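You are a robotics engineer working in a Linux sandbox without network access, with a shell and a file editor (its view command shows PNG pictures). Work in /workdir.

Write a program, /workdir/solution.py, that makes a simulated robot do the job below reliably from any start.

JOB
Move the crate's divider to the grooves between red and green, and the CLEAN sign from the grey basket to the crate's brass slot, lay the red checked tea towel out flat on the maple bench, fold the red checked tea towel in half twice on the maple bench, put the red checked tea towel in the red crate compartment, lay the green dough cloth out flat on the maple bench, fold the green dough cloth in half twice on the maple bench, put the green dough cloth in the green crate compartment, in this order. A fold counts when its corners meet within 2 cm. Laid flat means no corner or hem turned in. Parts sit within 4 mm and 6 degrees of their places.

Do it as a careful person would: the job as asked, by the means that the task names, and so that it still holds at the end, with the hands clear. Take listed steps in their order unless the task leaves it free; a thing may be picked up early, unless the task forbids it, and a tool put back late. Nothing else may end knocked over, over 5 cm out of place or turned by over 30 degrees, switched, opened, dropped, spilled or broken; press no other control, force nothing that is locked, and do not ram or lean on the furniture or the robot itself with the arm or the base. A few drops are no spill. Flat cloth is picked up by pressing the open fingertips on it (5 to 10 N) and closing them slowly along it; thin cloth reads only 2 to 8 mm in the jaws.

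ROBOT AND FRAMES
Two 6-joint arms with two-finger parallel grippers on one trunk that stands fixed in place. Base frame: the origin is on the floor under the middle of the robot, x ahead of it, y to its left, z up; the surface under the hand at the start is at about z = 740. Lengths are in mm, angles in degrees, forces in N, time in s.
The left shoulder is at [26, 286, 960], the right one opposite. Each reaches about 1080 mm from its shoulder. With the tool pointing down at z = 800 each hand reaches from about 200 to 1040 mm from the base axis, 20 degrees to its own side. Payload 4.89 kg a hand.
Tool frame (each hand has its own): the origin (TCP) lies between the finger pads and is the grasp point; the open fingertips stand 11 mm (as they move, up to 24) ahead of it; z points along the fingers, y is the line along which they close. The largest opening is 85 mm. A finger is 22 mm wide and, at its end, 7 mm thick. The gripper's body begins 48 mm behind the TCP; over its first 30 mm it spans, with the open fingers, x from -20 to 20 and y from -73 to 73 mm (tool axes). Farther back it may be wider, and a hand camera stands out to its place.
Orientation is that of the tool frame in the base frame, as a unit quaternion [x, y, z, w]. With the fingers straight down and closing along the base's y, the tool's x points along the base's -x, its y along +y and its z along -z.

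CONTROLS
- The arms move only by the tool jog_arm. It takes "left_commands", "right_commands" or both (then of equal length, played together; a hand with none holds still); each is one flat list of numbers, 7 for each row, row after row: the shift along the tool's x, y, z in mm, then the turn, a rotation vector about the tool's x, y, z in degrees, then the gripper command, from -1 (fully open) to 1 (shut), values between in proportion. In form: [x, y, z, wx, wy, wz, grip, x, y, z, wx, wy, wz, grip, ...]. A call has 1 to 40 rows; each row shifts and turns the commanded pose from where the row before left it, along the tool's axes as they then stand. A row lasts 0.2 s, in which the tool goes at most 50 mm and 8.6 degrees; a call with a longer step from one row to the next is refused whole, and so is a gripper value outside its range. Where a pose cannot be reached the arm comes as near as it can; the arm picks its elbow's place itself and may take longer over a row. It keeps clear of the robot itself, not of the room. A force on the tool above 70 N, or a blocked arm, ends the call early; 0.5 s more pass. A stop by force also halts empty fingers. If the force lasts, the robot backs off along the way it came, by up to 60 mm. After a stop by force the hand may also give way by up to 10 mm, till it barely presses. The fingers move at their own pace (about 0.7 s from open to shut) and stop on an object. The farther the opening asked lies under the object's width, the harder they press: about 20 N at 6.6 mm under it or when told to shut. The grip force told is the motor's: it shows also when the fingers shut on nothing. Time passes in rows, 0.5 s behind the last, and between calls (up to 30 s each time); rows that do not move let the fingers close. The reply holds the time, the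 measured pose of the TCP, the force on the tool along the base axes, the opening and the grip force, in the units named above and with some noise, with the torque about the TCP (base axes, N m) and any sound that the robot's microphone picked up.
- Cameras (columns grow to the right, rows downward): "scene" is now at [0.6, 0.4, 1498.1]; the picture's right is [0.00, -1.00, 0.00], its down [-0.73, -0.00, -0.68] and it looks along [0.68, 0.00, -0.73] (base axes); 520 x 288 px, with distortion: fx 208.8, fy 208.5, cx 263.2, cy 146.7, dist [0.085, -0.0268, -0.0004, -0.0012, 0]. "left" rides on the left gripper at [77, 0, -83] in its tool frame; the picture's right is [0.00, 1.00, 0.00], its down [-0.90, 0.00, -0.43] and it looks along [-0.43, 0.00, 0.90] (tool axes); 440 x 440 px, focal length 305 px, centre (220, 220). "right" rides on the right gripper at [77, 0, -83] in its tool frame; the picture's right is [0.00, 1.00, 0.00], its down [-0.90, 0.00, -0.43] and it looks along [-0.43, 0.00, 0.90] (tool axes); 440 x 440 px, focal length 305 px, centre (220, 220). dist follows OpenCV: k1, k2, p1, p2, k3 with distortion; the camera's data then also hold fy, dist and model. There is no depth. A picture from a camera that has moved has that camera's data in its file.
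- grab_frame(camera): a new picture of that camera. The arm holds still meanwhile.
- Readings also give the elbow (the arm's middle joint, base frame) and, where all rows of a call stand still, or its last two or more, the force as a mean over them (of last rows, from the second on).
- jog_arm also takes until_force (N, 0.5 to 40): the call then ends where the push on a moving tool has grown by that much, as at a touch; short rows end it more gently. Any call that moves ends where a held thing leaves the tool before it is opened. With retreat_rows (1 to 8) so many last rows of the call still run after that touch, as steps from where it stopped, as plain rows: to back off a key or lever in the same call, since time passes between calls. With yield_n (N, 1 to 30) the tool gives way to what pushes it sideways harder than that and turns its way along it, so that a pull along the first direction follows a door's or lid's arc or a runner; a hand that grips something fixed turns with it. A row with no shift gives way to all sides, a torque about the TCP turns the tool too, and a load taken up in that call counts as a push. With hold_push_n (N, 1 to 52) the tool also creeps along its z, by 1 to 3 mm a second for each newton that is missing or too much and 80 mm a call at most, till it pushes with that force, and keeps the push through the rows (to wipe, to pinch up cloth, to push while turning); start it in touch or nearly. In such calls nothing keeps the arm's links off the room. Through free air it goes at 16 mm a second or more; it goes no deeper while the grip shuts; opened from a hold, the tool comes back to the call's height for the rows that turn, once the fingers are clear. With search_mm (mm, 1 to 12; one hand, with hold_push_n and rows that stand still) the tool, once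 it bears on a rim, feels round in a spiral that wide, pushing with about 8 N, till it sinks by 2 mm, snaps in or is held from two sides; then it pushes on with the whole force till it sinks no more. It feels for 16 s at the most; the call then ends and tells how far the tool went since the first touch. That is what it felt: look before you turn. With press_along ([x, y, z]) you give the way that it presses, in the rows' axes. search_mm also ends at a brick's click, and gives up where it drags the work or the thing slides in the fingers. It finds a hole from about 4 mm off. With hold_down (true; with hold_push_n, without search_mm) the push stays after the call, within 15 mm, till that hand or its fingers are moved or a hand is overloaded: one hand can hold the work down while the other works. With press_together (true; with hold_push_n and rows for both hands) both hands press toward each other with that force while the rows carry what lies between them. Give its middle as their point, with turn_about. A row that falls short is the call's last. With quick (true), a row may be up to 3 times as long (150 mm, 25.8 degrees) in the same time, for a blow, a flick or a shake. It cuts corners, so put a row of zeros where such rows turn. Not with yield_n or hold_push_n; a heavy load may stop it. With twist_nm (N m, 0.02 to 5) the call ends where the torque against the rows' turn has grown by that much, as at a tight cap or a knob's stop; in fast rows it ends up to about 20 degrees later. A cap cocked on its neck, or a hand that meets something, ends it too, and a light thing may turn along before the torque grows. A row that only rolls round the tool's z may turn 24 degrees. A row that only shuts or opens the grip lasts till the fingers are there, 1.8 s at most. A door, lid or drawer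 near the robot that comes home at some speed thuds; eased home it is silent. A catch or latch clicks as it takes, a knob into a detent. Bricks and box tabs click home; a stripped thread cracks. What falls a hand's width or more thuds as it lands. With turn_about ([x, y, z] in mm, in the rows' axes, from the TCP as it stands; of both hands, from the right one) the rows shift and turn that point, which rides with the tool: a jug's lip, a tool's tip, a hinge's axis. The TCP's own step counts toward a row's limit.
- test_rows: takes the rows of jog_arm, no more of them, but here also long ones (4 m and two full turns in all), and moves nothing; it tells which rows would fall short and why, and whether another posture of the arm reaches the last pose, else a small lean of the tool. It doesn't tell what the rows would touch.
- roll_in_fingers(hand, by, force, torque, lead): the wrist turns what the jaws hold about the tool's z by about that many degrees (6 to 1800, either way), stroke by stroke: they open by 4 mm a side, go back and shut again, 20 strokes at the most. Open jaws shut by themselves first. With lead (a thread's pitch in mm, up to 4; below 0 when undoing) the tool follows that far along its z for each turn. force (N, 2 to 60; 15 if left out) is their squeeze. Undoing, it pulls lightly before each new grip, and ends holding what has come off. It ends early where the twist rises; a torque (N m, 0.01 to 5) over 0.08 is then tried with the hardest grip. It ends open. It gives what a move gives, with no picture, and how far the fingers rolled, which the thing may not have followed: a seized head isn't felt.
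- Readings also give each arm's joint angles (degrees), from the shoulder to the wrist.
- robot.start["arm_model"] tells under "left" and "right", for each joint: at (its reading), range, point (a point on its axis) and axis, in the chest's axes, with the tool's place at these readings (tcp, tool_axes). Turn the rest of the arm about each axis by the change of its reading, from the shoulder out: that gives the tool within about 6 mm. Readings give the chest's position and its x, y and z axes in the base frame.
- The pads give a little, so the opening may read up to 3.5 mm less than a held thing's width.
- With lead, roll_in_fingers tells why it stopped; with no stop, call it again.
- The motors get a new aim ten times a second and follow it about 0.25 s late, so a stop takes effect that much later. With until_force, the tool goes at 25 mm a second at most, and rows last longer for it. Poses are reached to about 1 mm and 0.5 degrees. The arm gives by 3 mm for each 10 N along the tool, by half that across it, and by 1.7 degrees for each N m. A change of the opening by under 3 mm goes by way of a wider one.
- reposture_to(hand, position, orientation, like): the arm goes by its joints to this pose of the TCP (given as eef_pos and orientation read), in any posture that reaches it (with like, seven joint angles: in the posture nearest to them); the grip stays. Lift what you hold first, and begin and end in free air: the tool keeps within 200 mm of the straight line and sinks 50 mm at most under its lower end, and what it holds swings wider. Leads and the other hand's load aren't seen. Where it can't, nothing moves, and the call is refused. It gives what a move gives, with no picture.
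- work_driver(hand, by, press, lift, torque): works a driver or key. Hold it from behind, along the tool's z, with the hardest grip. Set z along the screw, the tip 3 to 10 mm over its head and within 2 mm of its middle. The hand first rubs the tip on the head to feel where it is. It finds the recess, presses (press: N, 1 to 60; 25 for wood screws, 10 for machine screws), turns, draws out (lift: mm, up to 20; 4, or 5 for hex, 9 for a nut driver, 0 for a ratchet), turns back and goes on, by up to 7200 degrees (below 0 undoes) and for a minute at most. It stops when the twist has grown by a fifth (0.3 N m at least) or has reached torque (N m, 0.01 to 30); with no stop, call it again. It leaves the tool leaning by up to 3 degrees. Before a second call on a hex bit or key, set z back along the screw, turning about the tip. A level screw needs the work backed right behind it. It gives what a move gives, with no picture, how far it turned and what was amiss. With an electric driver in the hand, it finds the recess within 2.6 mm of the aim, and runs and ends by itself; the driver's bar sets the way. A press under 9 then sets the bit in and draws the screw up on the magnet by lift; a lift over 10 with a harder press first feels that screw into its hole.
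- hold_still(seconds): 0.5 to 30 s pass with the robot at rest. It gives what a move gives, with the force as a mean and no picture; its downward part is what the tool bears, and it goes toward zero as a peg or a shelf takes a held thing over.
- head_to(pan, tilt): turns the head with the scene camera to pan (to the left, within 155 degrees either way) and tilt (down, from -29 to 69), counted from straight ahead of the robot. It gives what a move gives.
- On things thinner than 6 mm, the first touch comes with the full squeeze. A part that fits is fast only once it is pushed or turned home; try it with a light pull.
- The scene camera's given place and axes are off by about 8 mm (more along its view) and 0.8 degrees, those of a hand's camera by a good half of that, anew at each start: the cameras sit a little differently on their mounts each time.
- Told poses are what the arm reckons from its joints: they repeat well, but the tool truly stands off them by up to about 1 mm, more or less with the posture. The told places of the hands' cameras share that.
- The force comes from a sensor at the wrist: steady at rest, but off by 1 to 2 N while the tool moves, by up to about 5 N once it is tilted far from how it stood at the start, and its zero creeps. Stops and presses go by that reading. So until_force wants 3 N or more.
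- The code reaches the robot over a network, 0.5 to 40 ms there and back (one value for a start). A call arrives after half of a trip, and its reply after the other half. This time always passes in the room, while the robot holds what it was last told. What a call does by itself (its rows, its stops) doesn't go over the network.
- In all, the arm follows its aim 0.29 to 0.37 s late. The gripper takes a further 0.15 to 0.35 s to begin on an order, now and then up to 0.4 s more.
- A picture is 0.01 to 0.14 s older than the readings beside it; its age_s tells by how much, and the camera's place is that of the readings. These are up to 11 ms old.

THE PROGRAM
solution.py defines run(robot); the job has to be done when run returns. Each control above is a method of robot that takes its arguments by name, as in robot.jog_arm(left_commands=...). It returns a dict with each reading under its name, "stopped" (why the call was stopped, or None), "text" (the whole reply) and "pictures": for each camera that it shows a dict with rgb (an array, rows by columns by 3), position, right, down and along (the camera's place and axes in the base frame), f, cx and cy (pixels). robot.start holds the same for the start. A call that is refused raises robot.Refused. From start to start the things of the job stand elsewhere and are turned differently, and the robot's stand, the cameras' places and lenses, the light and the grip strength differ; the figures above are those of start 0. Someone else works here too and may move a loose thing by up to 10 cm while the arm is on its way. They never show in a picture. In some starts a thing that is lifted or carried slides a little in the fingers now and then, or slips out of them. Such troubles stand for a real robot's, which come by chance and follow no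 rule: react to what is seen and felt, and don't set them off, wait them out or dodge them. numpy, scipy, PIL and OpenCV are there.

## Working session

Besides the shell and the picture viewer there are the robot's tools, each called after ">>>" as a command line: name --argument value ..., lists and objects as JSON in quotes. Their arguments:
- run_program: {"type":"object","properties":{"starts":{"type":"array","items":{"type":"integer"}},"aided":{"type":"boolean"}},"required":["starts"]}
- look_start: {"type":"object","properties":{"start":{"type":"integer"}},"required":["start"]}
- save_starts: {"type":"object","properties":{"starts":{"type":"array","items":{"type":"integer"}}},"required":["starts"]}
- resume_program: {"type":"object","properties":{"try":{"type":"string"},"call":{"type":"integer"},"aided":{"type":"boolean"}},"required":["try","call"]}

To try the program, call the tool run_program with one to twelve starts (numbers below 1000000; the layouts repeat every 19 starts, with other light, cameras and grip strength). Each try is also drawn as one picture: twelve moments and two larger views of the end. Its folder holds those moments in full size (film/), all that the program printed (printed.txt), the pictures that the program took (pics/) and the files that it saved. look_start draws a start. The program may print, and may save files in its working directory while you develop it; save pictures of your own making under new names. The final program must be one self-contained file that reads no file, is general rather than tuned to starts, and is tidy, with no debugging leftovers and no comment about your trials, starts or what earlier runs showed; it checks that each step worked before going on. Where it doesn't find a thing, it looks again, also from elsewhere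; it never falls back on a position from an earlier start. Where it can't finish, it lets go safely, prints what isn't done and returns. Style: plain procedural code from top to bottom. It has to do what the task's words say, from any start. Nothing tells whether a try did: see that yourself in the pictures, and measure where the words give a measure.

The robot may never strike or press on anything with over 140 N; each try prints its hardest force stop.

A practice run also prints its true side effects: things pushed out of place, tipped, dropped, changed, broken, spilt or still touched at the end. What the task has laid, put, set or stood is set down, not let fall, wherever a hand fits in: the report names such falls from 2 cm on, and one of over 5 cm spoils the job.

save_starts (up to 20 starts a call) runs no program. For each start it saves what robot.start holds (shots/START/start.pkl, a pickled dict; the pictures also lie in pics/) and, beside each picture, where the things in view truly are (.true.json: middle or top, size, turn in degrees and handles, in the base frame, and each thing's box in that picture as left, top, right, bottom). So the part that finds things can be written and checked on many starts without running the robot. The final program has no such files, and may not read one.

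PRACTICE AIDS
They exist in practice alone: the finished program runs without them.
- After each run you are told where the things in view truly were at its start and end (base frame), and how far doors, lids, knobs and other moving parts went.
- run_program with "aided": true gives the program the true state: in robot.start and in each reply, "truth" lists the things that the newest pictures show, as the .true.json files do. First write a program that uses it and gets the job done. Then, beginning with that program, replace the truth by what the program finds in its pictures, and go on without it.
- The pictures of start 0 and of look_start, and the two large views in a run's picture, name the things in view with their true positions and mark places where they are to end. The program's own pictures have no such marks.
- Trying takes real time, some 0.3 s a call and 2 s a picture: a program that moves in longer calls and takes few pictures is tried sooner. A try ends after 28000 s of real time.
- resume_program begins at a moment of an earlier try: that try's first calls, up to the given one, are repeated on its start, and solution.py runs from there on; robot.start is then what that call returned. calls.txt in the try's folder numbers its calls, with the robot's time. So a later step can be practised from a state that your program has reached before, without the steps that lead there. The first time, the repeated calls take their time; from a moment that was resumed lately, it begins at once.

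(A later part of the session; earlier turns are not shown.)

```bash
cd /workdir && cat src/d_crate.py
```

```text
# ---------------------------------------------------------------- making room, the divider and the sign

def lower(hand, z, push=6.0):
    """Lower a hand to a height, or until it touches something. Gives the height that it reached."""
    move({hand: [(at(pose(hand)[0], z), None, None)]}, speed=25, until_force=push)
    return pose(hand)[0][2]


def rise(hand, z=CLEAR, width=None):
    move({hand: [(at(pose(hand)[0], z), None, width)]}, speed=140)


def take(hand, position, orientation, width, clearance):
    """Come down over a thin upright plate and shut on it. Tells whether it is held."""
    travel({hand: (position + UP * clearance, orientation)}, width, rest=2)
    if lower(hand, position[2]) < position[2] + 3:
        set_jaws({hand: 0}, rest=0)
        if 1 < opening(hand) < 11:
            return True
        set_jaws({hand: width}, rest=0)
    rise(hand)
    return False


def slide(name, goal):
    """Slide the crate or the basket over the bench to a place, holding it by a long wall."""
    hand = THINGS[name][0]
    side, rim, spots = {"crate": (CRATE_SIDE + CRATE_WALL / 2, CRATE_RIM, (-130, -85, -38, 38, 85, 130)),
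                        "basket": (BASKET_HALF[1] - 2, BASKET_RIM, (0, 60, 120))}[name]
    for attempt in range(6):
        change = at(goal[:2] - state[name][:2], wrap(goal[2] - state[name][2]))
        if np.linalg.norm(change[:2]) < 15 + 5 * attempt and abs(change[2]) < 6 + 3 * attempt:
            return
        change[2] += np.clip(change[2], -5, 5) * min(attempt, 1)
        count = int(max(np.linalg.norm(change[:2]) / 22, abs(change[2]) / 6)) + 1
        places = [state[name] + change * part for part in np.linspace(0, 1, count + 1)]
        plans = []
        for u, v, flip in itertools.product(spots, (side, -side), (0, 180)):
            path = [(at(world(place, (u, v)), rim + 6), tool(place[2] + flip), None) for place in places]
            ease = min(spare(hand, position + UP * 80, orientation) for position, orientation, _ in path)
            plans.append((min(ease, 30) * 10 - abs(u) - abs(wrap(places[0][2] + flip)) / 4 - abs(path[0][0][1]) / 9, path))
        path = max(plans, key=lambda plan: plan[0])[1]
        if take(hand, *path[0][:2], 26, 24):
            move({hand: path[1:]}, speed=130)
            set_jaws({hand: 26}, rest=0)
            state[name] = np.array(goal, float)
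        find(name)
    raise RuntimeError(f"the {name} cannot be moved")


def upright(xy, z, yaws):
    """Of some headings for the right hand's camera, that with which the arm stands best at a place."""
    return max(yaws, key=lambda yaw: spare("right", at(xy, z), tool(yaw)) - abs(wrap(yaw)) / 100)


def hover(u, flip, z):
    """Hold the right hand over the crate and find the crate from there."""
    for _ in range(3):
        crate = state["crate"]
        travel({"right": (at(world(crate, (u, 0)), z), tool(crate[2] + flip))}, rest=3)
        place, _, share = fit([photo("right")], crate, crate_edges)
        if share > 0.25:
            state["crate"] = place
            return
        travel({"right": viewpoint("right", at(crate, 765), 520)}, rest=2)
        picture = photo("right")
        place = crate_in(picture, crate, 150)
        if place is not None:
            state["crate"] = fit([picture], place, crate_edges)[0]
    raise RuntimeError("the crate cannot be found")


def ease_divider_in(flip, grip):
    """Work the held divider into the grooves, first one lower corner and then the other. Tells whether it went down."""
    crate = state["crate"]

    def held(u, v, z, tilt, yaw):
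        twist = turn(UP * yaw) @ turn(at(way(crate[2]) * -tilt, 0))
        corner = at(world(crate, (u, DIVIDER_HALF + v)), CRATE_RIM + z)
        return corner + twist @ at(way(crate[2] - 90) * DIVIDER_HALF, grip - FLOOR), twist @ tool(crate[2] + flip), None

    sway = [1, -1] * 3 + [0]
    first = [held(5 * side, -2.5, z, 4.5, 0) for side, z in zip(sway, np.linspace(-2, -10, 7))]
    shove = [held(0, 4.5, -11, 4.5, 0), held(0, 3.2, -11, 4.5, 0)]
    second = [held(0, 3.2, -11, tilt, 1.3 * side) for side, tilt in zip(sway, np.linspace(2.2, 0, 7))]
    move({"right": [held(0, -2.5, 12, 4.5, 0)]}, speed=100)
    stopped = move({"right": first + shove + second}, speed=20, until_force=10)
    return not stopped and lower("right", grip - 3, 12) < grip + 8


def regrip_divider(flip, grip):
    """Stand the held divider aslant on the crate's floor and take it anew at the right height."""
    travel({"right": (at(world(state["crate"], (-90, 0)), grip + 35), tool(state["crate"][2] + flip + 25))}, height=grip + 90)
    lower("right", grip - 6, 10)
    set_jaws({"right": 13}, rest=0)
    lower("right", grip)
    set_jaws({"right": 0}, rest=0)


def feel_sign_in(grip):
    """Set the held sign down into the brass slot, trying places round about where it meets the rim."""
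    crate = state["crate"]
    offsets = sorted(itertools.product((0, 1.4, -1.4, 2.8), (0, 2, -2, 4, -4, 6, -6)), key=lambda o: np.hypot(1.8 * o[0], o[1]))
    for offset in offsets:
        move({"right": [(at(pose("right")[0], grip + 56), None, None),
                        (at(world(crate, np.add((SLOT, 0), offset)), grip + 56), tool(crate[2] - 90), None)]}, 100, rest=1)
        if opening("right") < 1:
            break
        if lower("right", grip - 2, 7) < grip + 22:
            return True
    return False


def height_of(spot, yaw, top):
    """Press lightly on an upright plate with shut fingers. Gives the height of what they met."""
    rise("right", pose("right")[0][2] + 45)
    move({"right": [(at(spot, pose("right")[0][2] - 1), tool(yaw), 0)]}, rest=3)
    z = lower("right", top + TIPS - 5, 5) - TIPS
    rise("right")
    return z


def move_divider():
    grip = DIVIDER_TOP - 12
    for _ in range(4):
        u = state["divider"] = divider_in(find("crate"), state["crate"])
        crate = state["crate"]
        flip = upright(crate, grip, (crate[2] + 90, crate[2] - 90)) - crate[2]
        if u is not None and take("right", at(world(crate, (u, 0)), grip), tool(crate[2] + flip), 22, 42):
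            move({"right": [(pose("right")[0] + UP * 55, None, None)]}, speed=60)
            state["divider"] = None
            for _ in range(4):
                hover(0, flip, grip + 125)
                if opening("right") < 2 or ease_divider_in(flip, grip):
                    break
                regrip_divider(flip, grip)
            set_jaws({"right": 22}, rest=0)
            state["divider"] = 0
            if abs(height_of(pose("right")[0], state["crate"][2] + flip, DIVIDER_TOP) - DIVIDER_TOP) < 3:
                return
    raise RuntimeError("the divider does not go into the grooves")


def sign_in(picture, basket):
    """Middle of the sign's top edge, or None."""
    table = np.array([[at(world(basket, (POCKET + u, v)), SIGN_TOP) for v in np.arange(-45, 45.1, 0.25)]
                      for u in np.arange(-8, 8.1, 0.25)])
    pale = sample(picture, table).min(axis=-1).astype(np.float32)
    stencil = np.pad(np.ones((17, 241), np.float32), ((10, 10), (24, 24)))
    score = cv2.matchTemplate(pale, stencil, cv2.TM_CCOEFF_NORMED)
    row, column = np.unravel_index(score.argmax(), score.shape)
    return table[row + 18, column + 144, :2] if score.max() > 0.5 else None


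def move_sign():
    grip = BASKET_RIM + TIPS + 3
    for _ in range(4):
        goal = state["basket"].copy()
        while spare("right", at(world(goal, (POCKET, 0)) + (0, 40), grip + 110), tool(90)) < 10:
            goal[1] -= 20
        slide("basket", goal)
        basket, crate = state["basket"], state["crate"]
        travel({"left": (at((640, 450), 1280), tool()),
                "right": (at(world(basket, (POCKET, 0)) + (0, 25), grip + 85), tool(basket[2] - 90))}, OPEN, rest=2)
        spot = sign_in(photo("right"), basket)
        if spot is not None and take("right", at(spot, grip), tool(basket[2] - 90), 24, 25):
            move({"right": [(pose("right")[0] + UP * 55, None, None)]}, speed=60)
            hover(SLOT, -90, grip + 120)
            feel_sign_in(grip)
            set_jaws({"right": 22}, rest=0)
            if abs(height_of(pose("right")[0], state["crate"][2] - 90, SIGN_TOP) - SIGN_TOP) < 3:
                return
        travel({"right": parked("right")})
        find("basket")
    raise RuntimeError("the sign does not go into the slot")
```

```bash
cd /workdir && cat src/e_see.py src/f_cloth.py src/g_flat.py
```

```text
# ---------------------------------------------------------------- seeing the cloths

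TOWEL = {"name": "tea towel", "size": (420.0, 298.0), "side": RED, "short": 1,
         "dye": REDNESS, "depth": 0.16, "border": 14, "unlike_wood": np.array([0.2, -1.2, 1])}
DOUGH_CLOTH = {"name": "dough cloth", "size": (280.0, 280.0), "side": GREEN, "short": 7,
               "dye": np.array([-1.5, 2, -0.5]), "depth": 0.07, "border": 0, "unlike_wood": np.array([-1, 0.4, 0.6])}
CELL = 1.5


def grown(mask, mm):
    return ndimage.distance_transform_edt(~mask) * CELL <= mm


def shrunk(mask, mm):
    return ndimage.distance_transform_edt(mask) * CELL > mm


def largest(mask):
    labels, count = ndimage.label(mask)
    return labels == 1 + np.bincount(labels.ravel())[1:].argmax() if count else mask


def dyed_like(rgb, cloth):
    return ndimage.binary_opening(hue(rgb, cloth["dye"]) > cloth["depth"], iterations=2)


def behind(picture, table, name):
    """Which points of a table the crate or the basket hides from the camera."""
    half = {"crate": (212, CRATE_SIDE + 12), "basket": BASKET_HALF + (12, 5)}[name]
    eye = picture["position"]
    parts = np.linspace(0, (BASKET_RIM - BENCH) / (eye[2] - BENCH), 3)
    return np.any([within(local(state[name], (table + (eye - table) * part)[..., :2]), half) for part in parts], axis=0)


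def outline_in(picture, cloth, middle):
    """Outline of a cloth that lies on the bench or juts over its near edge, counterclockwise, or None."""
    table = grid(middle, 420, BENCH + 4, CELL)
    rgb = cv2.GaussianBlur(sample(picture, table), (0, 0), 0.8)
    depth = table[..., 0] - state["bench"][0]
    free = ~behind(picture, table, "crate") & ~behind(picture, table, "basket") & (rgb.max(axis=-1) > 30) & (depth > -70)
    dyed = dyed_like(rgb, cloth) & free
    if dyed.sum() * CELL ** 2 < 1500:
        return None
    core = largest(shrunk(grown(dyed, 24), 24))
    near = grown(core, 28)
    ring = grown(core, 55) & ~near & free & (depth > 5)
    value = hue(rgb, cloth["unlike_wood"])
    ring &= value < np.percentile(value[ring], 92)
    wood = cv2.GaussianBlur(value * ring, (0, 0), 25) / (cv2.GaussianBlur(ring.astype(np.float32), (0, 0), 25) + 1e-6)
    on_bench = value > (wood + np.percentile(value[core], 30)) / 2
    on_floor = rgb[..., 1] > 0.7 * np.percentile(rgb[..., 1][core], 50)
    mask = (on_bench | (depth < -6)) & (on_floor | (depth > 8)) & near & free | dyed
    mask = largest(ndimage.binary_opening(ndimage.binary_fill_holes(mask), iterations=2))
    cells = cv2.findContours(mask.astype(np.uint8), cv2.RETR_EXTERNAL, cv2.CHAIN_APPROX_NONE)[0][0][:, 0]
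    return table[cells[:, 1], cells[:, 0], :2]


def see(cloth, distance):
    """Outline of a cloth on the bench, from a view that shows all of it; None if it is not there."""
    middle = state["cloth"]
    for swing in (0, 0, 25, -25):
        travel({"left": (at((560, state["work"][1] + 360), 1020), tool(-45)),
                "right": viewpoint("right", at(middle + (distance / 8.5, 0), BENCH), distance, swing - bearing("right", middle))},
               OPEN, rest=2)
        picture = photo("right")
        outline = outline_in(picture, cloth, middle)
        middle = state["work"] if outline is None else (outline.min(axis=0) + outline.max(axis=0)) / 2
        if outline is not None:
            pixels = project(picture, np.column_stack([outline, np.full(len(outline), BENCH)]))
            if (within(pixels - (220, 131), (214, 128)) | within(pixels - (220, 300), (92, 100))).all():
                break
        distance = min(distance + 90, 600)
    state["cloth"] = middle
    return outline


def area(outline):
    return cv2.contourArea(outline.astype(np.float32))


def corner_toward(outline, diagonal):
    """The outline's outermost corner toward a heading, as though it were square."""
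    tip = outline[(outline @ way(diagonal)).argmax()]
    around = outline[np.linalg.norm(outline - tip, axis=1) < 14]
    return sum(side * (around @ side).max() for side in (way(diagonal - 45), way(diagonal + 45)))


def corners_of(outline):
    """The outline's four outermost corners: near right, far right, far left, near left."""
    angle = (cv2.minAreaRect(outline.astype(np.float32))[2] + 45) % 90 - 45
    return np.array([corner_toward(outline, angle + diagonal) for diagonal in (-135, -45, 45, 135)])


def corner_near(picture, cloth, guess, diagonal):
    """A corner of the cloth that points toward a heading, from a close view; the guess where it does not show."""
    table = grid(guess, 36, BENCH + 3, 0.5)
    rgb = cv2.GaussianBlur(sample(picture, table), (0, 0), 1.5)
    value, lit = hue(rgb, cloth["unlike_wood"]), rgb.max(axis=-1) > 0.45 * np.median(rgb.max(axis=-1))
    wood, dye = np.percentile(value[lit], (25, 94))
    mask = largest(ndimage.binary_opening((value > (wood + dye) / 2) & lit, iterations=3))
    corner = corner_toward(table[mask][:, :2], diagonal) if dye - wood > 0.04 and mask.any() else guess
    return corner if gap(corner, guess) < 32 else guess


def sides_of(corners):
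    """Lengths of the right, far, left and near side."""
    return np.linalg.norm(np.roll(corners, -1, axis=0) - corners, axis=1)


def angle_at(outline, corner, radius=16):
    """The outline's angle near a corner, in degrees."""
    tip = outline[np.linalg.norm(outline - corner, axis=1).argmin()]
    around = outline[np.linalg.norm(outline - tip, axis=1) < radius]
    return 2 * np.degrees(np.arcsin(np.linalg.norm(around[:, None] - around, axis=2).max() / (2 * radius)))


def lies_flat(outline, cloth):
    """Whether the outline has the cloth's whole area, whole sides and square corners."""
    corners, (length, width) = corners_of(outline), cloth["size"]
    return (area(outline) > (length - 11) * (width - 11) and (sides_of(corners) > np.array([width, length] * 2) - 16).all()
            and all(angle_at(outline, corner) < 125 for corner in corners))


# ---------------------------------------------------------------- handling the cloths
# Grips are {hand: (place of the fingertips, orientation)}.

def tips_ahead(width):
    return np.interp(width, [0, 30, 50, 70, 85], [TIPS, 23.7, 21, 16.3, 10.7])


def reaching(hand, tips, orientation, toward):
    """The orientation, leant toward a heading as far as the arm needs to bring its fingertips to a point."""
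    for lean in range(0, 46, 3):
        facing = leaning(lean, toward) @ orientation
        if spare(hand, tips - facing[:, 2] * TIPS, facing) > 0:
            return facing
    return orientation


def pair(first, second):
    """Grips of both hands on two points, with the jaws closing across the line between them."""
    splay = np.clip((170 - gap(first, second)) / 5.5, 0, 15)
    flips = [(0, 0), (0, 180), (180, 0)] if gap(first, second) > 235 else [(0, 0)]
    options = []
    for points, flip in itertools.product(((first, second), (second, first)), flips):
        yaws = wrap(heading(points[1] - points[0]) + np.array([0, 180]) + flip)
        grips = {hand: (point, tool(yaw, splay)) for hand, point, yaw in zip(HANDS, points, yaws)}
        ease = min(spare(hand, at(point, 800), facing) for hand, (point, facing) in grips.items())
        options.append((min(ease, 0) * 10 + (points[0] - points[1]) @ (-0.3, 1) - np.abs(yaws).sum() / 10 - 9 * any(flip), grips))
    return max(options, key=lambda option: option[0])[1]


def middle_of(grips):
    return np.mean([point for point, _ in grips.values()], axis=0)


def moved(grips, middle, spin=0.0, widen=0.0):
    """The grips about another middle, turned and drawn apart."""
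    twist, old = turn(UP * spin), middle_of(grips)
    return {hand: (middle + twist[:2, :2] @ (point - old + unit(point - old) * widen / 2), twist @ facing)
            for hand, (point, facing) in grips.items()}


def between(first, second, part):
    return {hand: (point + (second[hand][0] - point) * part, facing @ turn(turn_between(facing, second[hand][1]) * part))
            for hand, (point, facing) in first.items()}


def over(grips, lay, ahead, height, lean=0.0, width=None):
    """Waypoint with the fingertips some way ahead of the grips along a heading, at a height over the bench."""
    step = {}
    for hand, (point, facing) in grips.items():
        tips = at(point + way(lay) * ahead, BENCH + height)
        facing = reaching(hand, tips, leaning(lean, lay) @ facing, bearing(hand, tips))
        step[hand] = (tips - facing[:, 2] * TIPS, facing, width)
    return step


def follow(steps, speed, **options):
    """Lead hands through waypoints, also where cloth leaves a hand or an arm falls short. Tells what else stopped them."""
    for _ in range(4):
        stop = move({hand: [step[hand] for step in steps] for hand in steps[0]}, speed, **options)
        if not slipped(stop) and stop != "out of reach":
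            return stop
        nearest = np.argmin([sum(gap(pose(hand)[0], step[hand][0]) for hand in step) for step in steps])
        steps = steps[min(nearest + (stop == "out of reach"), len(steps) - 1):]
    return None


def holds(grips):
    return all(0.8 < opening(hand) < 16 for hand in grips)


def settle_on(grips, width, surface=BENCH):
    """Bring open fingertips down to just over a cloth."""
    travel({hand: (at(point, surface + 8) - facing[:, 2] * tips_ahead(width), facing)
            for hand, (point, facing) in grips.items()}, width)


def press(hand, push):
    """Let the fingertips sink until they bear on the cloth."""
    for _ in range(6):
        move({hand: []}, rest=6, hold_push_n=push)
        if force(hand)[2] > 0.6 * push:
            return


def gather(hands, width, push, pace, drags=None):
    """Press the fingertips on a cloth, move them along it to an opening by `pace` mm a row, and drag them on."""
    starts, wait, pulls = {hand: state["width"][hand] for hand in hands}, 6, 8 if drags else 0
    for _ in range(5):
        count = max(1, round(abs(max(starts.values()) - width) / pace))
        rows = {hand: [[0.15 * (-1) ** index, 0, 0, 0, 0, 0, grip_value(w)] for index, w in
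                       enumerate([start] * wait + [*np.linspace(start, width, count + 1)[1:]] + [width] * 3)]
                + [[*(at(drags[hand], 0) @ pose(hand)[1] / pulls), 0, 0, 0, grip_value(width)] for _ in range(pulls)]
                for hand, start in starts.items()}
        if not play(rows, hold_push_n=push):
            break
        starts, wait = {hand: opening(hand) for hand in hands}, 0
    state["width"].update({hand: width for hand in hands})


def pinch(grips, width, surface=BENCH, push=7):
    """Pinch up a ridge with each hand and lift it a little. Where a hand has none, all let go. Tells whether they hold."""
    settle_on(grips, width, surface)
    gather(grips, 0, push, 6)
    return lifts(grips, surface - BENCH)


def lifts(grips, base=0.0):
    """Lift pinched cloth a little, and set it back unless every hand keeps it. Tells whether they do."""
    if holds(grips):
        move({hand: [step] for hand, step in over(grips, 0, 0, base + 60).items()}, 120, rest=1)
    if holds(grips):
        return True
    follow([over(grips, 0, 0, base + 15), over(grips, 0, 0, base + 15, 0, 40)], 120)
    return False


# ---------------------------------------------------------------- laying a cloth out flat

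def make_room():
    """Slide the crate to the right and the basket to the left, so that a cloth can be spread between them."""
    near, right = state["bench"]
    x, y = max(near + 230, 560), 380.0
    while spare("right", at((x + 45, y - 90), BASKET_RIM + TIPS), tool(90)) < 5:
        y -= 10
    aside = max(right + 135, min(-440, y - 750))
    slide("crate", np.array([max(near + 255, 580), aside, 180 * round(state["crate"][2] / 180)]))
    slide("basket", np.array([x, max(y, aside + 735), 180]))
    state["work"] = state["cloth"] = np.array([max(near + 200, 590), (state["crate"][1] + state["basket"][1]) / 2 + 6])


def measure_edge():
    """Look closely at the bench's near edge."""
    for distance in (260, 320, 380):
        middle = (state["bench"][0] + 5, state["work"][1])
        near = near_edge_in(look("right", at(middle, BENCH), distance, -bearing("right", middle)), middle)
        if near is not None:
            state["bench"][0] = near
            return
    raise RuntimeError("the bench's edge cannot be seen")


def basket_grips(picture, cloth):
    """Grips on the two corners of a cloth that lie toward the basket's middle, or None."""
    basket = state["basket"]
    spots = grid((0, 0), 200, 0, CELL)[..., :2]
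    rgb = sample(picture, np.dstack([world(basket, spots), np.full(spots.shape[:2], FLOOR + 12)]))
    own, other = (dyed_like(rgb, each) & within(spots, BASKET_HALF - 8)
                  for each in (cloth, TOWEL if cloth is DOUGH_CLOTH else DOUGH_CLOTH))
    if own.sum() * CELL ** 2 < 1500:
        return None
    body = shrunk(grown(own, 30), 30 - cloth["border"])
    fit_for = (cv2.blur(body.astype(np.float32), (13, 33)) > 0.85) & within(spots, BASKET_HALF - (57, 27))
    if other.sum() * CELL ** 2 > 1500:
        fit_for &= ~grown(other, 45)
    if not fit_for.any():
        return None
    inward = -np.sign(spots[own][:, 0].mean())
    points = [world(basket, spots[fit_for][(spots[fit_for] @ (0.5 * inward, side)).argmax()]) for side in (-1, 1)]
    grips = {hand: (point, reaching(hand, at(point, BASKET_RIM), tool(yaw), yaw))
             for hand, point, yaw in zip(HANDS, points, (basket[2] + 90, basket[2] - 90))}
    return grips if points[0][1] - points[1][1] > 140 else {"left": grips["left"]}


def edge_grips(outline, cloth, lay):
    """Grips just inside the two corners of the outline's best edge, and the heading in which that edge faces."""
    corners, options = corners_of(outline), []
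    for first, second in zip(corners, np.roll(corners, -1, axis=0)):
        along = unit(second - first)
        facing = heading(along) - 90
        points = [on_cloth(outline, corner + side * 18 * along + 30 * across(along), across(along))
                  for corner, side in ((first, 1), (second, -1))]
        if gap(*points) > (120 if abs(along[1]) > 0.75 else 240):
            blunt = sum(abs(angle_at(outline, corner, 30) - 95) for corner in (first, second))
            score = 40 * way(facing) @ way(lay) - blunt - 0.5 * abs(gap(first, second) - cloth["size"][0])
            options.append((score, pair(*points), facing))
    return max(options, key=lambda option: option[0])[1:] if options else corner_grip(outline)


def corner_grip(outline):
    """Grip of one hand on the outline's outermost corner, and the heading in which that corner points."""
    corners, middle = corners_of(outline), outline.mean(axis=0)
    tip = corners[(np.linalg.norm(corners - middle, axis=1) + corners @ (0.05, -0.05)).argmax()]
    inward = unit(middle - tip)
    return {"right": (on_cloth(outline, tip + 35 * inward, inward), tool(heading(inward) % 180 - 90))}, heading(-inward)


def on_cloth(outline, point, closing):
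    """The place nearest to a point at which both open fingertips stand on the cloth."""
    spots = grid(point, 60, 0, 4)[..., :2].reshape(-1, 2)
    for spot in spots[np.argsort(np.linalg.norm(spots - point, axis=1))]:
        if all(cv2.pointPolygonTest(outline.astype(np.float32), tuple(spot + side * 13 * closing), True) > 9 for side in (1, -1)):
            return spot
    return point


def lay_out(grips, cloth, facing):
    """Lift a cloth by an edge, draw that edge taut, drag the cloth down on the bench and smooth the edge out."""
    length, drop = np.array(cloth["size"]) - 30
    line = grips["left"][0] - grips["right"][0] if len(grips) == 2 else way(facing % 180 + 90) * length
    spin = (180 - heading(line)) % 180 - 90
    lay = 180 * (abs(wrap(facing + spin)) > 90)
    goal = moved(grips, state["work"], spin)
    follow([over(grips, lay, 0, 0.45 * drop + 50),
            over(moved(grips, 0.6 * middle_of(grips) + 0.4 * state["work"], spin / 2), lay, 0, drop + 60),
            over(goal, lay, -100, drop + 50)], 180, rest=3)
    slack = length - np.linalg.norm(line)
    if slack > 20 and holds(grips):
        step = over(moved(goal, state["work"], 0, slack), lay, -100, drop + 50)
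        move({hand: [step[hand]] for hand in grips}, speed=15, until_force=3.5)
        span = gap(*(pose(hand)[0] + pose(hand)[1][:, 2] * TIPS for hand in HANDS))
        goal = moved(goal, state["work"], 0, span - np.linalg.norm(line) - 10)
    end = drop / 2 - 75
    follow([over(goal, lay, *step) for step in ((end - drop, drop + 30), (end - drop + 10, drop - 14), (end - 30, 44, -9),
                                                (end + 3, 24, -9), (end, 7, -9))], 150)
    if holds(grips):
        gather(goal, 60, 5, 9, {hand: way(lay) * 80 + unit(point - middle_of(goal)) * 12 for hand, (point, _) in goal.items()})
    else:
        set_jaws({hand: 60 for hand in grips}, rest=0)
    state["cloth"] = state["work"]
    return lay


def fetch(cloth):
    """Take a cloth from the basket to the bench."""
    for _ in range(4):
        travel({"right": parked("right")})
        grips = basket_grips(find("basket"), cloth)
        if grips is None or pinch(grips, 42, FLOOR + 3):
            break
    if grips is not None:
        lay_out(grips, cloth, 180)


def lay_flat(cloth):
    """Lay a cloth out by one edge after the other until it lies flat. Gives its corners."""
    lay, shares = 180, [0.5]
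    for _ in range(12):
        outline = see(cloth, 500)
        if outline is None:
            fetch(cloth)
        elif lies_flat(outline, cloth):
            return corners_of(outline)
        else:
            shares.append(area(outline) / np.prod(cloth["size"]))
            doubled = shares[-1] < 0.7 and abs(shares[-1] - shares[-2]) < 0.05
            grips, facing = corner_grip(outline) if doubled else edge_grips(outline, cloth, lay + 180)
            lay = lay_out(grips, cloth, facing) if pinch(grips, 46) else facing
            if doubled:
                shares.append(0)
    raise RuntimeError(f"the {cloth['name']} does not lie flat")
```

```bash
cd /workdir && cat src/h_fold.py src/i_main.py; cat exp/e29.py; cat exp/dbg.py exp/c4.py; cat dg.sh; cat mk.sh
```

```text
# ---------------------------------------------------------------- folding

JUT = 24.0
INSET = 42.0


def is_folded(corners, cloth, folds):
    """Whether corners have the sides that the cloth has after one or two exact folds."""
    if corners is None:
        return False
    excess = sides_of(corners) - np.array(cloth["size"][::-1] * 2) / ((folds, 2) * 2)
    return bool((np.abs(excess) < 25).all())


def corners_seen(cloth):
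    outline = see(cloth, 415)
    return None if outline is None else corners_of(outline)


def fold_once(cloth, corners):
    """Pinch up the flat cloth's middle line, let the halves hang side by side and drag them down together."""
    near, far = (corners[0] + corners[3]) / 2, (corners[1] + corners[2]) / 2
    along = unit(far - near)
    skew = turn(UP * np.clip(0.9 * (corners[1] - corners[2]) @ along - 8, -10, 10))
    grips = {hand: (point, skew @ facing) for hand, (point, facing) in pair(near + along * 14, far - along * 14).items()}
    if not pinch(grips, 40):
        return None
    drop = cloth["size"][0] / 2
    goal, start = moved(grips, state["work"] + (0, 105), -heading(along)), -drop - 85
    follow([over(grips, 90, 0, 0.6 * drop), over(goal, 90, start + drop / 2, drop + 10), over(goal, 90, start, drop + 5)],
           150, rest=2)
    follow([over(goal, 90, start + ahead, z) for ahead, z in
            ((25, drop - 30), (70, drop - 80), (80, drop - 45), (drop + 20, 30), (drop + 40, 14), (drop + 85, 12))], 130)
    set_jaws({hand: 45 for hand in grips}, rest=0)
    state["cloth"] = state["work"]
    return corners_seen(cloth)


def jut_out(cloth, corners, side):
    """Slide a folded cloth under the fingertips until one of its sides juts over the near edge. Gives its corners.

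    The jutting hem droops into shade, so its place is reckoned from the far corners."""
    near, lengths = state["bench"][0], sides_of(corners)[[side - 3, side - 1]]
    for tolerance in (7, 9, 12):
        first, second, middle = corners[side], corners[side - 3], corners.mean(axis=0)
        along = unit(second - first)
        depth = 21 + max(JUT, near - min(first[0], second[0]))
        spot = (first + second) / 2 + across(along) * depth
        grips, spin = {"right": (spot, tool(heading(along) + 90))}, wrap(-90 - heading(along))
        state["cloth"] = (near - JUT + depth, state["work"][1]) - turn(UP * spin)[:2, :2] @ (spot - middle)
        settle_on(grips, OPEN, BENCH + 6)
        press("right", 7)
        path = []
        for part in np.linspace(0, 1, 13)[1:]:
            twist = turn(UP * spin * part)
            place = middle + (state["cloth"] - middle) * part + twist[:2, :2] @ (spot - middle)
            path.append((at(place, pose("right")[0][2]), twist @ grips["right"][1], None))
        move({"right": path}, speed=100, hold_push_n=7)
        corners, side = corners_seen(cloth), 3
        if corners is None:
            break
        corners[[0, 3], 0] = corners[[1, 2], 0] - lengths
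        if (np.abs(near - JUT - corners[[0, 3], 0]) < tolerance).all():
            return corners
    return None


def scoop_lean():
    """How far the fingers may lean away from the robot at the bench's edge, with the wrist clear of the trunk."""
    return np.interp(state["bench"][0], (250, 295), (24, 35))


def clamp(grips):
    """Bring the lower finger up under all layers that jut over the edge and shut on them. Tells whether they are held."""
    lean = scoop_lean()

    def lower_tip(ahead, height, width):
        tips = (ahead, height) + way(lean) * width / 2 + way(lean - 90) * (TIPS - tips_ahead(width))
        return over(grips, 0, *tips, lean, width)

    travel({hand: step[:2] for hand, step in lower_tip(-38, 12, 80).items()}, 80)
    follow([lower_tip(*step) for step in (
        (-35, -12, 80), (-23, -23, 80), (-11, -27, 80), (-8, -20, 72), (-7, -13, 64), (-7, -7, 56), (-6, -2, 48),
        (-5, 2, 40), (-4, 4, 32), (-3, 5, 24), (-2, 6, 16), (-1, 6.5, 8), (0, 7, 0))], 80, rest=1)
    if holds(grips):
        return True
    follow([lower_tip(*step) for step in ((-8, 0, 24), (-14, -6, 48), (-26, -12, 80), (-38, -10, 80), (-38, 30, 80))], 50)
    return False


def lay_down(grips, lay, height, lean):
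    """Open leaning fingers a little and draw them off the clamped hem, so that it tips over flat."""
    back = way(90 - lean)
    follow([over(grips, lay, step * back[0], height + step * back[1], -lean, 16) for step in (1, 3, 5, 7)]
           + [over(grips, lay, lean * 0.8, height + 22, -lean), over(grips, lay, lean * 1.2, height + 80, -lean)], 70)


def turn_over(cloth, corners, grips):
    """Turn the clamped near corners over onto the far ones, and look where these lie before setting down."""
    ends = {"right": (0, 1, -45), "left": (3, 2, 45)}
    targets = {hand: corners[far] for hand, (_, far, _) in ends.items()}

    def aim():
        right, left = (targets[hand] + (grips[hand][0] - corners[near]) * (-1, 1) - (cloth["short"], 0)
                       for hand, (near, _, _) in ends.items())
        span = gap(grips["right"][0], grips["left"][0])
        return {"right": (right, grips["right"][1]), "left": (right + unit(left - right) * span, grips["left"][1])}

    def arch(twelfths):
        height = 0.375 * gap(middle_of(grips), middle_of(aim()))
        follow([over(between(grips, aim(), (1 - np.cos(np.pi * part)) / 2), 0, 0, 7 + 4 * part + height * np.sin(np.pi * part),
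                     scoop_lean() * (1 - part) - 45 * part) for part in np.array(twelfths) / 12], 100, rest=2)

    arch(range(1, 11))
    for hand, (_, _, diagonal) in ends.items():
        targets[hand] = corner_near(photo(hand), cloth, targets[hand], diagonal)
    arch((11, 12))
    lay_down(aim(), 0, 11, 45)
    state["cloth"] = middle_of(aim()) - (45, 0)


def fold_again(cloth, corners):
    """Take the halved cloth by its near end and fold it away from the robot."""
    near = state["bench"][0]
    for _ in range(3):
        corners = jut_out(cloth, corners, 3)
        if not is_folded(corners, cloth, 1):
            break
        grips = pair(np.array([near, corners[0][1] + 16]), np.array([near, corners[3][1] - 15]))
        if clamp(grips):
            turn_over(cloth, corners, grips)
            return corners_seen(cloth)
    return None


# ---------------------------------------------------------------- stowing

def carry(cloth, grips, aside):
    """Lift the clamped packet, draw it over the crate's wall and lay it down in its compartment."""
    crate, side, length = state["crate"], cloth["side"], cloth["size"][0] / 2
    lay, drop, end = (crate[2] + 90) % 180 - 180, length - JUT, length / 2 - JUT - 7
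    goal = moved(grips, world(crate, (side * (CRATE_ENDS[side] + 3) / 2, 0)) + way(lay + 90) * aside, lay + 180)
    hanging, beside = moved(grips, middle_of(grips) + (0.85 * drop, 0)), moved(goal, middle_of(goal) - way(lay) * 170)
    follow([over(grips, 0, ahead * drop, z * drop, lean) for ahead, z, lean in ((0.1, 0.3, 28), (0.35, 0.68, 15), (0.7, 0.95, 5))]
           + [over(between(hanging, beside, part), 0, 0, drop + 35) for part in (0, 0.5, 1)], 120, rest=3)
    follow([over(goal, lay, *step) for step in ((-100, drop + 25, -5), (end - 0.55 * drop, 0.75 * drop + 15, -12),
                                                (end - 30, 50, -20), (end - 8, 24, -20), (end, 17, -20))], 100, rest=1)
    lay_down(moved(goal, middle_of(goal) + way(lay) * end), lay, 17, 20)


def stow(cloth, corners):
    """Turn the packet's open side over the bench's edge, clamp it near its corners and carry it to the crate."""
    for side in (0, 3, 3):
        corners = jut_out(cloth, corners, side)
        if corners is None:
            return False
        find("crate")
        grips = {"right": (np.array([state["bench"][0], corners[0][1] + INSET]), tool(-90))}
        if clamp(grips):
            carry(cloth, grips, gap(corners[0], corners[3]) / 2 - INSET)
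            state["filled"].append(cloth["side"])
            look("right", at(state["crate"], 765), 400)
            return True
    return False


# ---------------------------------------------------------------- the job

def put_away(cloth):
    """Lay a cloth out flat, fold it twice and stow it; begin anew where a step comes out badly."""
    fetch(cloth)
    for _ in range(2):
        corners = fold_once(cloth, lay_flat(cloth))
        if is_folded(corners, cloth, 1):
            corners = fold_again(cloth, corners)
            if is_folded(corners, cloth, 2) and stow(cloth, corners):
                return
    raise RuntimeError(f"the {cloth['name']} does not come out folded")


def put_back():
    for name in THINGS:
        travel({hand: parked(hand) for hand in HANDS}, OPEN)
        find(name)
        slide(name, state["homes"][name])


def let_go():
    """Set down whatever the hands hold, open them and take them away."""
    for hand in HANDS:
        if state["width"][hand] == 0 and opening(hand) > 0.8:
            lower(hand, FLOOR + TIPS, 5)
            set_jaws({hand: 30}, rest=0)
    travel({hand: parked(hand) for hand in HANDS}, OPEN)


def run(robot):
    wake(robot)
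    steps = [("moving the divider", (survey, make_room, move_divider)),
             ("moving the CLEAN sign", (move_sign,)),
             ("folding and stowing the tea towel", (make_room, measure_edge, lambda: put_away(TOWEL))),
             ("folding and stowing the dough cloth", (lambda: put_away(DOUGH_CLOTH),)),
             ("sliding the crate and the basket back", (put_back,))]
    try:
        while steps:
            for action in steps[0][1]:
                action()
            steps.pop(0)
    except (RuntimeError, robot.Refused) as trouble:
        print(f"Stopped, since {trouble}. Not done: {', '.join(name for name, _ in steps)}.")
    let_go()
real_run=run
@guarded
def run(robot):
    robot=dwake(robot); D['verbose']=False; watch(); spy('ease_divider_in','feel_sign_in','height_of','take')
    f=follow
    def g(steps,speed,**k):
        r=f(steps,speed,**k); w=sys._getframe(1).f_code.co_name
        if w=='carry' and speed==120: snap('right'); snap('scene'); print('  hang',opening('right'))
        if w=='clamp': snap('right')
        return r
    globals()['follow']=g
    real_run(robot)

# ---- development aids
import time, pickle, os, sys
ARM_MODEL={'left': {'at': [14.47, 18.26, 0.0, 79.54, 97.82, 89.97, 14.44], 'range': [[-170.0, 170.0], [-95.0, 112.0], [0.0, 0.0], [2.0, 164.0], [-66.0, 273.0], [-170.0, 170.0], [-175.0, 175.0]], 'point': [[60.0, 420.0, 0.0], [25.5, 286.4, 0.0], [25.5, 286.4, 0.0], [187.2, 380.0, 403.6], [563.2, 282.9, 350.4], [531.5, 160.0, 350.4], [628.4, 134.9, 250.5]], 'axis': [[0.0, 0.0, -1.0], [0.2498, 0.9683, 0.0], [0.0, 0.0, 0.0], [0.2498, 0.9683, 0.0], [-0.2498, -0.9683, 0.0], [0.9683, -0.2498, 0.0005], [-0.0003, 0.0007, 1.0]], 'slides': [False, False, False, False, False, False, False], 'tcp': [628.4, 134.8, 108.4], 'tool_axes':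 [[-1.0, 0.0005, -0.0003], [0.0005, 1.0, -0.0007], [0.0003, -0.0007, -1.0]]}, 'right': {'at': [-4.58, -6.0, 0.0, 110.67, 104.7, 89.98, -4.6], 'range': [[-170.0, 170.0], [-95.0, 112.0], [0.0, 0.0], [2.0, 164.0], [-66.0, 273.0], [-170.0, 170.0], [-175.0, 175.0]], 'point': [[60.0, -420.0, 0.0], [71.0, -282.4, 0.0], [71.0, -282.4, 0.0], [16.3, -409.5, 422.7], [394.3, -439.8, 323.4], [404.4, -313.2, 323.4], [504.1, -321.1, 223.4]], 'axis': [[0.0, 0.0, 1.0], [0.0798, 0.9968, 0.0], [0.0, 0.0, 0.0], [0.0798, 0.9968, 0.0], [-0.0798, -0.9968, 0.0], [-0.9968, 0.0798, -0.0004], [0.0004, 0.0002, -1.0]], 'slides': [False, False, False, False, False, False, False], 'tcp': [504.2, -321.1, 81.4], 'tool_axes': [[-1.0, -0.0004, -0.0004], [-0.0004, 1.0, 0.0002], [0.0004, 0.0002, -1.0]]}}
D={'n':0,'calls':0,'truth':{},'t0':time.time(),'verbose':True}
np.set_printoptions(precision=1,suppress=True,linewidth=200)
class Spy:
    def __init__(s,r):
        s.r=r; s.start=dict(r.start); s.Refused=r.Refused
        s.start.setdefault('arm_model',ARM_MODEL); s.keep(s.start)
        if 'left_eef_pos' not in s.start: s.start.update({k:v for k,v in s.hold_still(seconds=0.5).items() if k!='pictures'})
    def keep(s,o):
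        for t in o.get('truth') or []: D['truth'][t['name']]=t
    def __getattr__(s,n):
        def f(**k):
            t0=time.time(); o=getattr(s.r,n)(**k); s.keep(o); D['calls']+=1
            if n=='grab_frame':
                c=k['camera']; p=dict(o['pictures'][c]); p['truth']=o.get('truth'); p['cam']=c
                p['poses']={h:pose(h) for h in HANDS}; p['open']={h:opening(h) for h in HANDS}
                p['state']={a:b for a,b in state.items() if a not in('robot','reply')}
                p['who']=[sys._getframe(i).f_code.co_name for i in (1,2,3)]
                pickle.dump(p,open('p%03d_%s.pkl'%(D['calls'],c),'wb'))
                if D['verbose']: print('  #%d pic %s'%(D['calls'],c))
            elif n=='jog_arm' and (D['verbose'] or o['stopped'] or any('reach' in a for a in o)):
                hs=[h for h in HANDS if h+'_commands' in k]
                extra={a:b for a,b in o.items() if not a.startswith(('left_','right_','chest','head','left joints','right joints')) and a not in('text','truth','pictures','clock','stopped')}
                print('  #%d jog %dr %.0fs t=%.0f'%(D['calls'],len(k[hs[0]+'_commands'])//7,time.time()-t0,o['clock']),*['%s %s F%s o%s g%s'%(h[0],o[h+'_eef_pos'],o[h+'_wrist_force'],o[h+'_opening'],o[h+'_gripper_force']) for h in hs],(o['stopped'] or '')[:70],[a[:50] for a in extra if not a.startswith('stopped')] or '')
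            return o
        return f
def dwake(robot):
    robot=Spy(robot); wake(robot)
    for h in HANDS: state['width'][h]=0.0 if robot.start[h+'_gripper_force']>3 else min(85,robot.start[h+'_opening'])
    return robot
def T(n):
    return [v for k,v in D['truth'].items() if n in k][0]
def snap(c): return state['robot'].grab_frame(camera=c)['pictures'][c]
def tell(n):
    if D['truth']: print('  TRUTH',{k:v for k,v in T(n).items() if k not in('box','corners')})
def variant():
    return int(np.argmin([gap(p,state['robot'].start['left_eef_pos']) for p in [[628.4, 134.8, 1068.5], [600.3, 233.2, 1030.5], [543.5, 136.8, 1027.5], [630.9, 188.4, 1074.5], [628.2, 204.2, 1002.9], [554.3, 215.7, 988.9], [530.4, 179.8, 995.0], [544.7, 133.7, 1014.6], [544.3, 133.6, 1072.3], [628.3, 208.9, 1020.6], [627.1, 226.9, 1059.6], [540.0, 151.4, 1050.5]]]))
import builtins, json
def print(*a,**k):
    with open('log.txt','a') as f: builtins.print(*a,file=f)
def rec(**k):
    with open('rec.jsonl','a') as f: f.write(json.dumps(k,default=lambda x:np.asarray(x).tolist())+'\n')
def TP(n):
    t=T(n); q=np.array([*t['centre'][:2],t['yaw']-90.]); return at(world(q,({'l':6.5,'b':-6.2}.get(n[0],0),0)),q[2])
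def df(a,b): return np.array([*local(b,a[:2]),wrap(a[2]-b[2])])
def spy(*names):
    def short(x):
        if isinstance(x,dict): return 'pic' if 'rgb' in x else '{'+' '.join('%s:%s'%(k,short(v)) for k,v in x.items())[:260]+'}'
        if isinstance(x,np.ndarray): return ' '.join(str(x).split()) if x.size<=8 else 'arr'
        if isinstance(x,(list,tuple)): return '('+' '.join(short(v) for v in x[:6])+')'
        if callable(x): return ''
        return '%.2f'%x if isinstance(x,(float,np.floating)) else str(x)
    def wrapf(n,f):
        def g(*a,**k):
            r=f(*a,**k); print('> %s #%d t=%.0f'%(n,D['calls'],state['reply']['clock']),short(a)[:110],'->',short(r)); return r
        return g
    for n in names: globals()[n]=wrapf(n,globals()[n])
import traceback
def guarded(f):
    def run(robot):
        try: f(robot)
        except Exception: print('## CRASH',traceback.format_exc()[-900:])
    return run
K={'inset':45}
def C(cloth): return np.array(T(cloth['name'])['own_corners'])
def spread(cloth):
    c=C(cloth); return round(max(gap(a,b) for a in c for b in c))
def seed(): return int(abs(sum(state['robot'].start['left_eef_pos'])*10))
def v3(v): return '(%d,%d,%d)'%tuple(np.round(v))
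def head(tag,cloth): return '== %s %s #%d t=%.0f'%(tag,cloth['name'][:3],D['calls'],state['reply']['clock'])
def order(cloth):
    c=C(cloth); i=np.argsort(c[:,0]); n=sorted(i[:2],key=lambda k:c[k,1]); f=sorted(i[2:],key=lambda k:c[k,1])
    state['order']=[int(k) for k in (f[0],f[1],n[1],n[0])]
def layers(cloth):
    c=C(cloth)[state['order']]; return 'far%s near%s tb%s'%(v3(c[1]-c[0]),v3(c[2]-c[3]),v3((c[3]+c[2]-c[0]-c[1])/2))
def tr(tag,cloth,cam='right'):
    snap(cam); print('==   ',tag,'#%d'%D['calls'],*[v3(c-(0,0,740)) for c in C(cloth)[state['order']]],'S',spread(cloth),[opening(h) for h in HANDS])
def sd(r): return r is not None and ' '.join('%d'%x for x in sides_of(r))
def watch():
    def after(name,g):
        f=globals()[name]
        def w(*a,**k):
            r=f(*a,**k)
            try:
                if D['truth']: g(r,*a)
                elif name not in('see','lifts'): print('== %s #%d t=%.0f'%(name,D['calls'],state['reply']['clock']),sd(r) if isinstance(r,np.ndarray) else r)
            except Exception as e: print('## watch',name,repr(e))
            return r
        globals()[name]=w
    def seen(o,cloth,dist):
        if dist==500 and o is not None: D.setdefault('lays',[]).append('%d/%d%s'%(T(cloth['name'])['lies_open']*100,T(cloth['name'])['top_z']-740,D.pop('op',''))); order(cloth)
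    after('see',seen)
    after('lifts',lambda r,g,*a:D.update(op=D.get('op','')+('' if r else 'x')))
    after('lay_flat',lambda r,c:print(head('flat',c),*D.pop('lays')))
    after('fold_once',lambda r,c,q:print(head('F1',c),sd(r),layers(c).split(' tb')[0]))
    after('jut_out',lambda r,c,q,s:print('  J',D['calls'],r.round().tolist(),layers(c),spread(c)))
    after('clamp',lambda r,g:print('  CL' if r else '== CLAMP FAILED',D['calls'],[opening(h) for h in g]))
    after('fold_again',lambda r,c,q:print(head('F2',c),sd(r),layers(c),'S',spread(c)))
    after('stow',lambda r,c,q:print(head('ST',c),layers(c),'S',spread(c),'top',T(c['name'])['top_z']))
    for n in ('move_divider','move_sign','measure_edge','put_back'): after(n,lambda r,n=n:print('  --',n,D['calls'],state['reply']['clock'],state['bench']))
def note(cloth,t,q):
    if D['truth']: c=C(cloth)[state['order']]; print('  AIM',D['calls'],t['right']-q[1],t['left']-q[2],'true-seen',c[:2,:2].mean(0)-t['right'])
def trace_all(cloth):
    f=follow
    def g(steps,speed,**k):
        n=K.get('every',99)
        for i in range(0,len(steps),n):
            f(steps[i:i+n],speed,**k); snap('right'); p,R=pose('right'); c=(C(cloth)[state['order']]-p-R[:,2]*24)@R
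            print('   ',sys._getframe(1).f_code.co_name,D['calls'],layers(cloth),'| tool',*[v3(x) for x in c if abs(x[2])<70 and abs(x[1])<70],opening('right'))
    globals()['follow']=g
#!/bin/bash
for d in $(ls -d /workdir/runs/$(printf %03d $1)_* | sort -V); do echo "#### ${d##*start} reach $(grep -c 'reach\|blocked' $d/log.txt)"; grep -h "^==\|^##\|^Stopped\|Error\|o0.0 .*left the tool${2:+\\|$2}" $d/log.txt | sed -E 's/ F\[[^]]*\]//g; s/ g[0-9.]+//g; s/stopped in //; s/the held thing left the tool.*/LEFT/; s/ t=[0-9]+//; s/^== //' | cut -c1-120; done
#!/bin/bash
cd /workdir; cat src/*.py exp/dbg.py exp/c4.py exp/$1.py > solution.py; python3 -m pyflakes solution.py 2>/dev/null | grep undefined; python3 -c "import ast;ast.parse(open('solution.py').read())"
```

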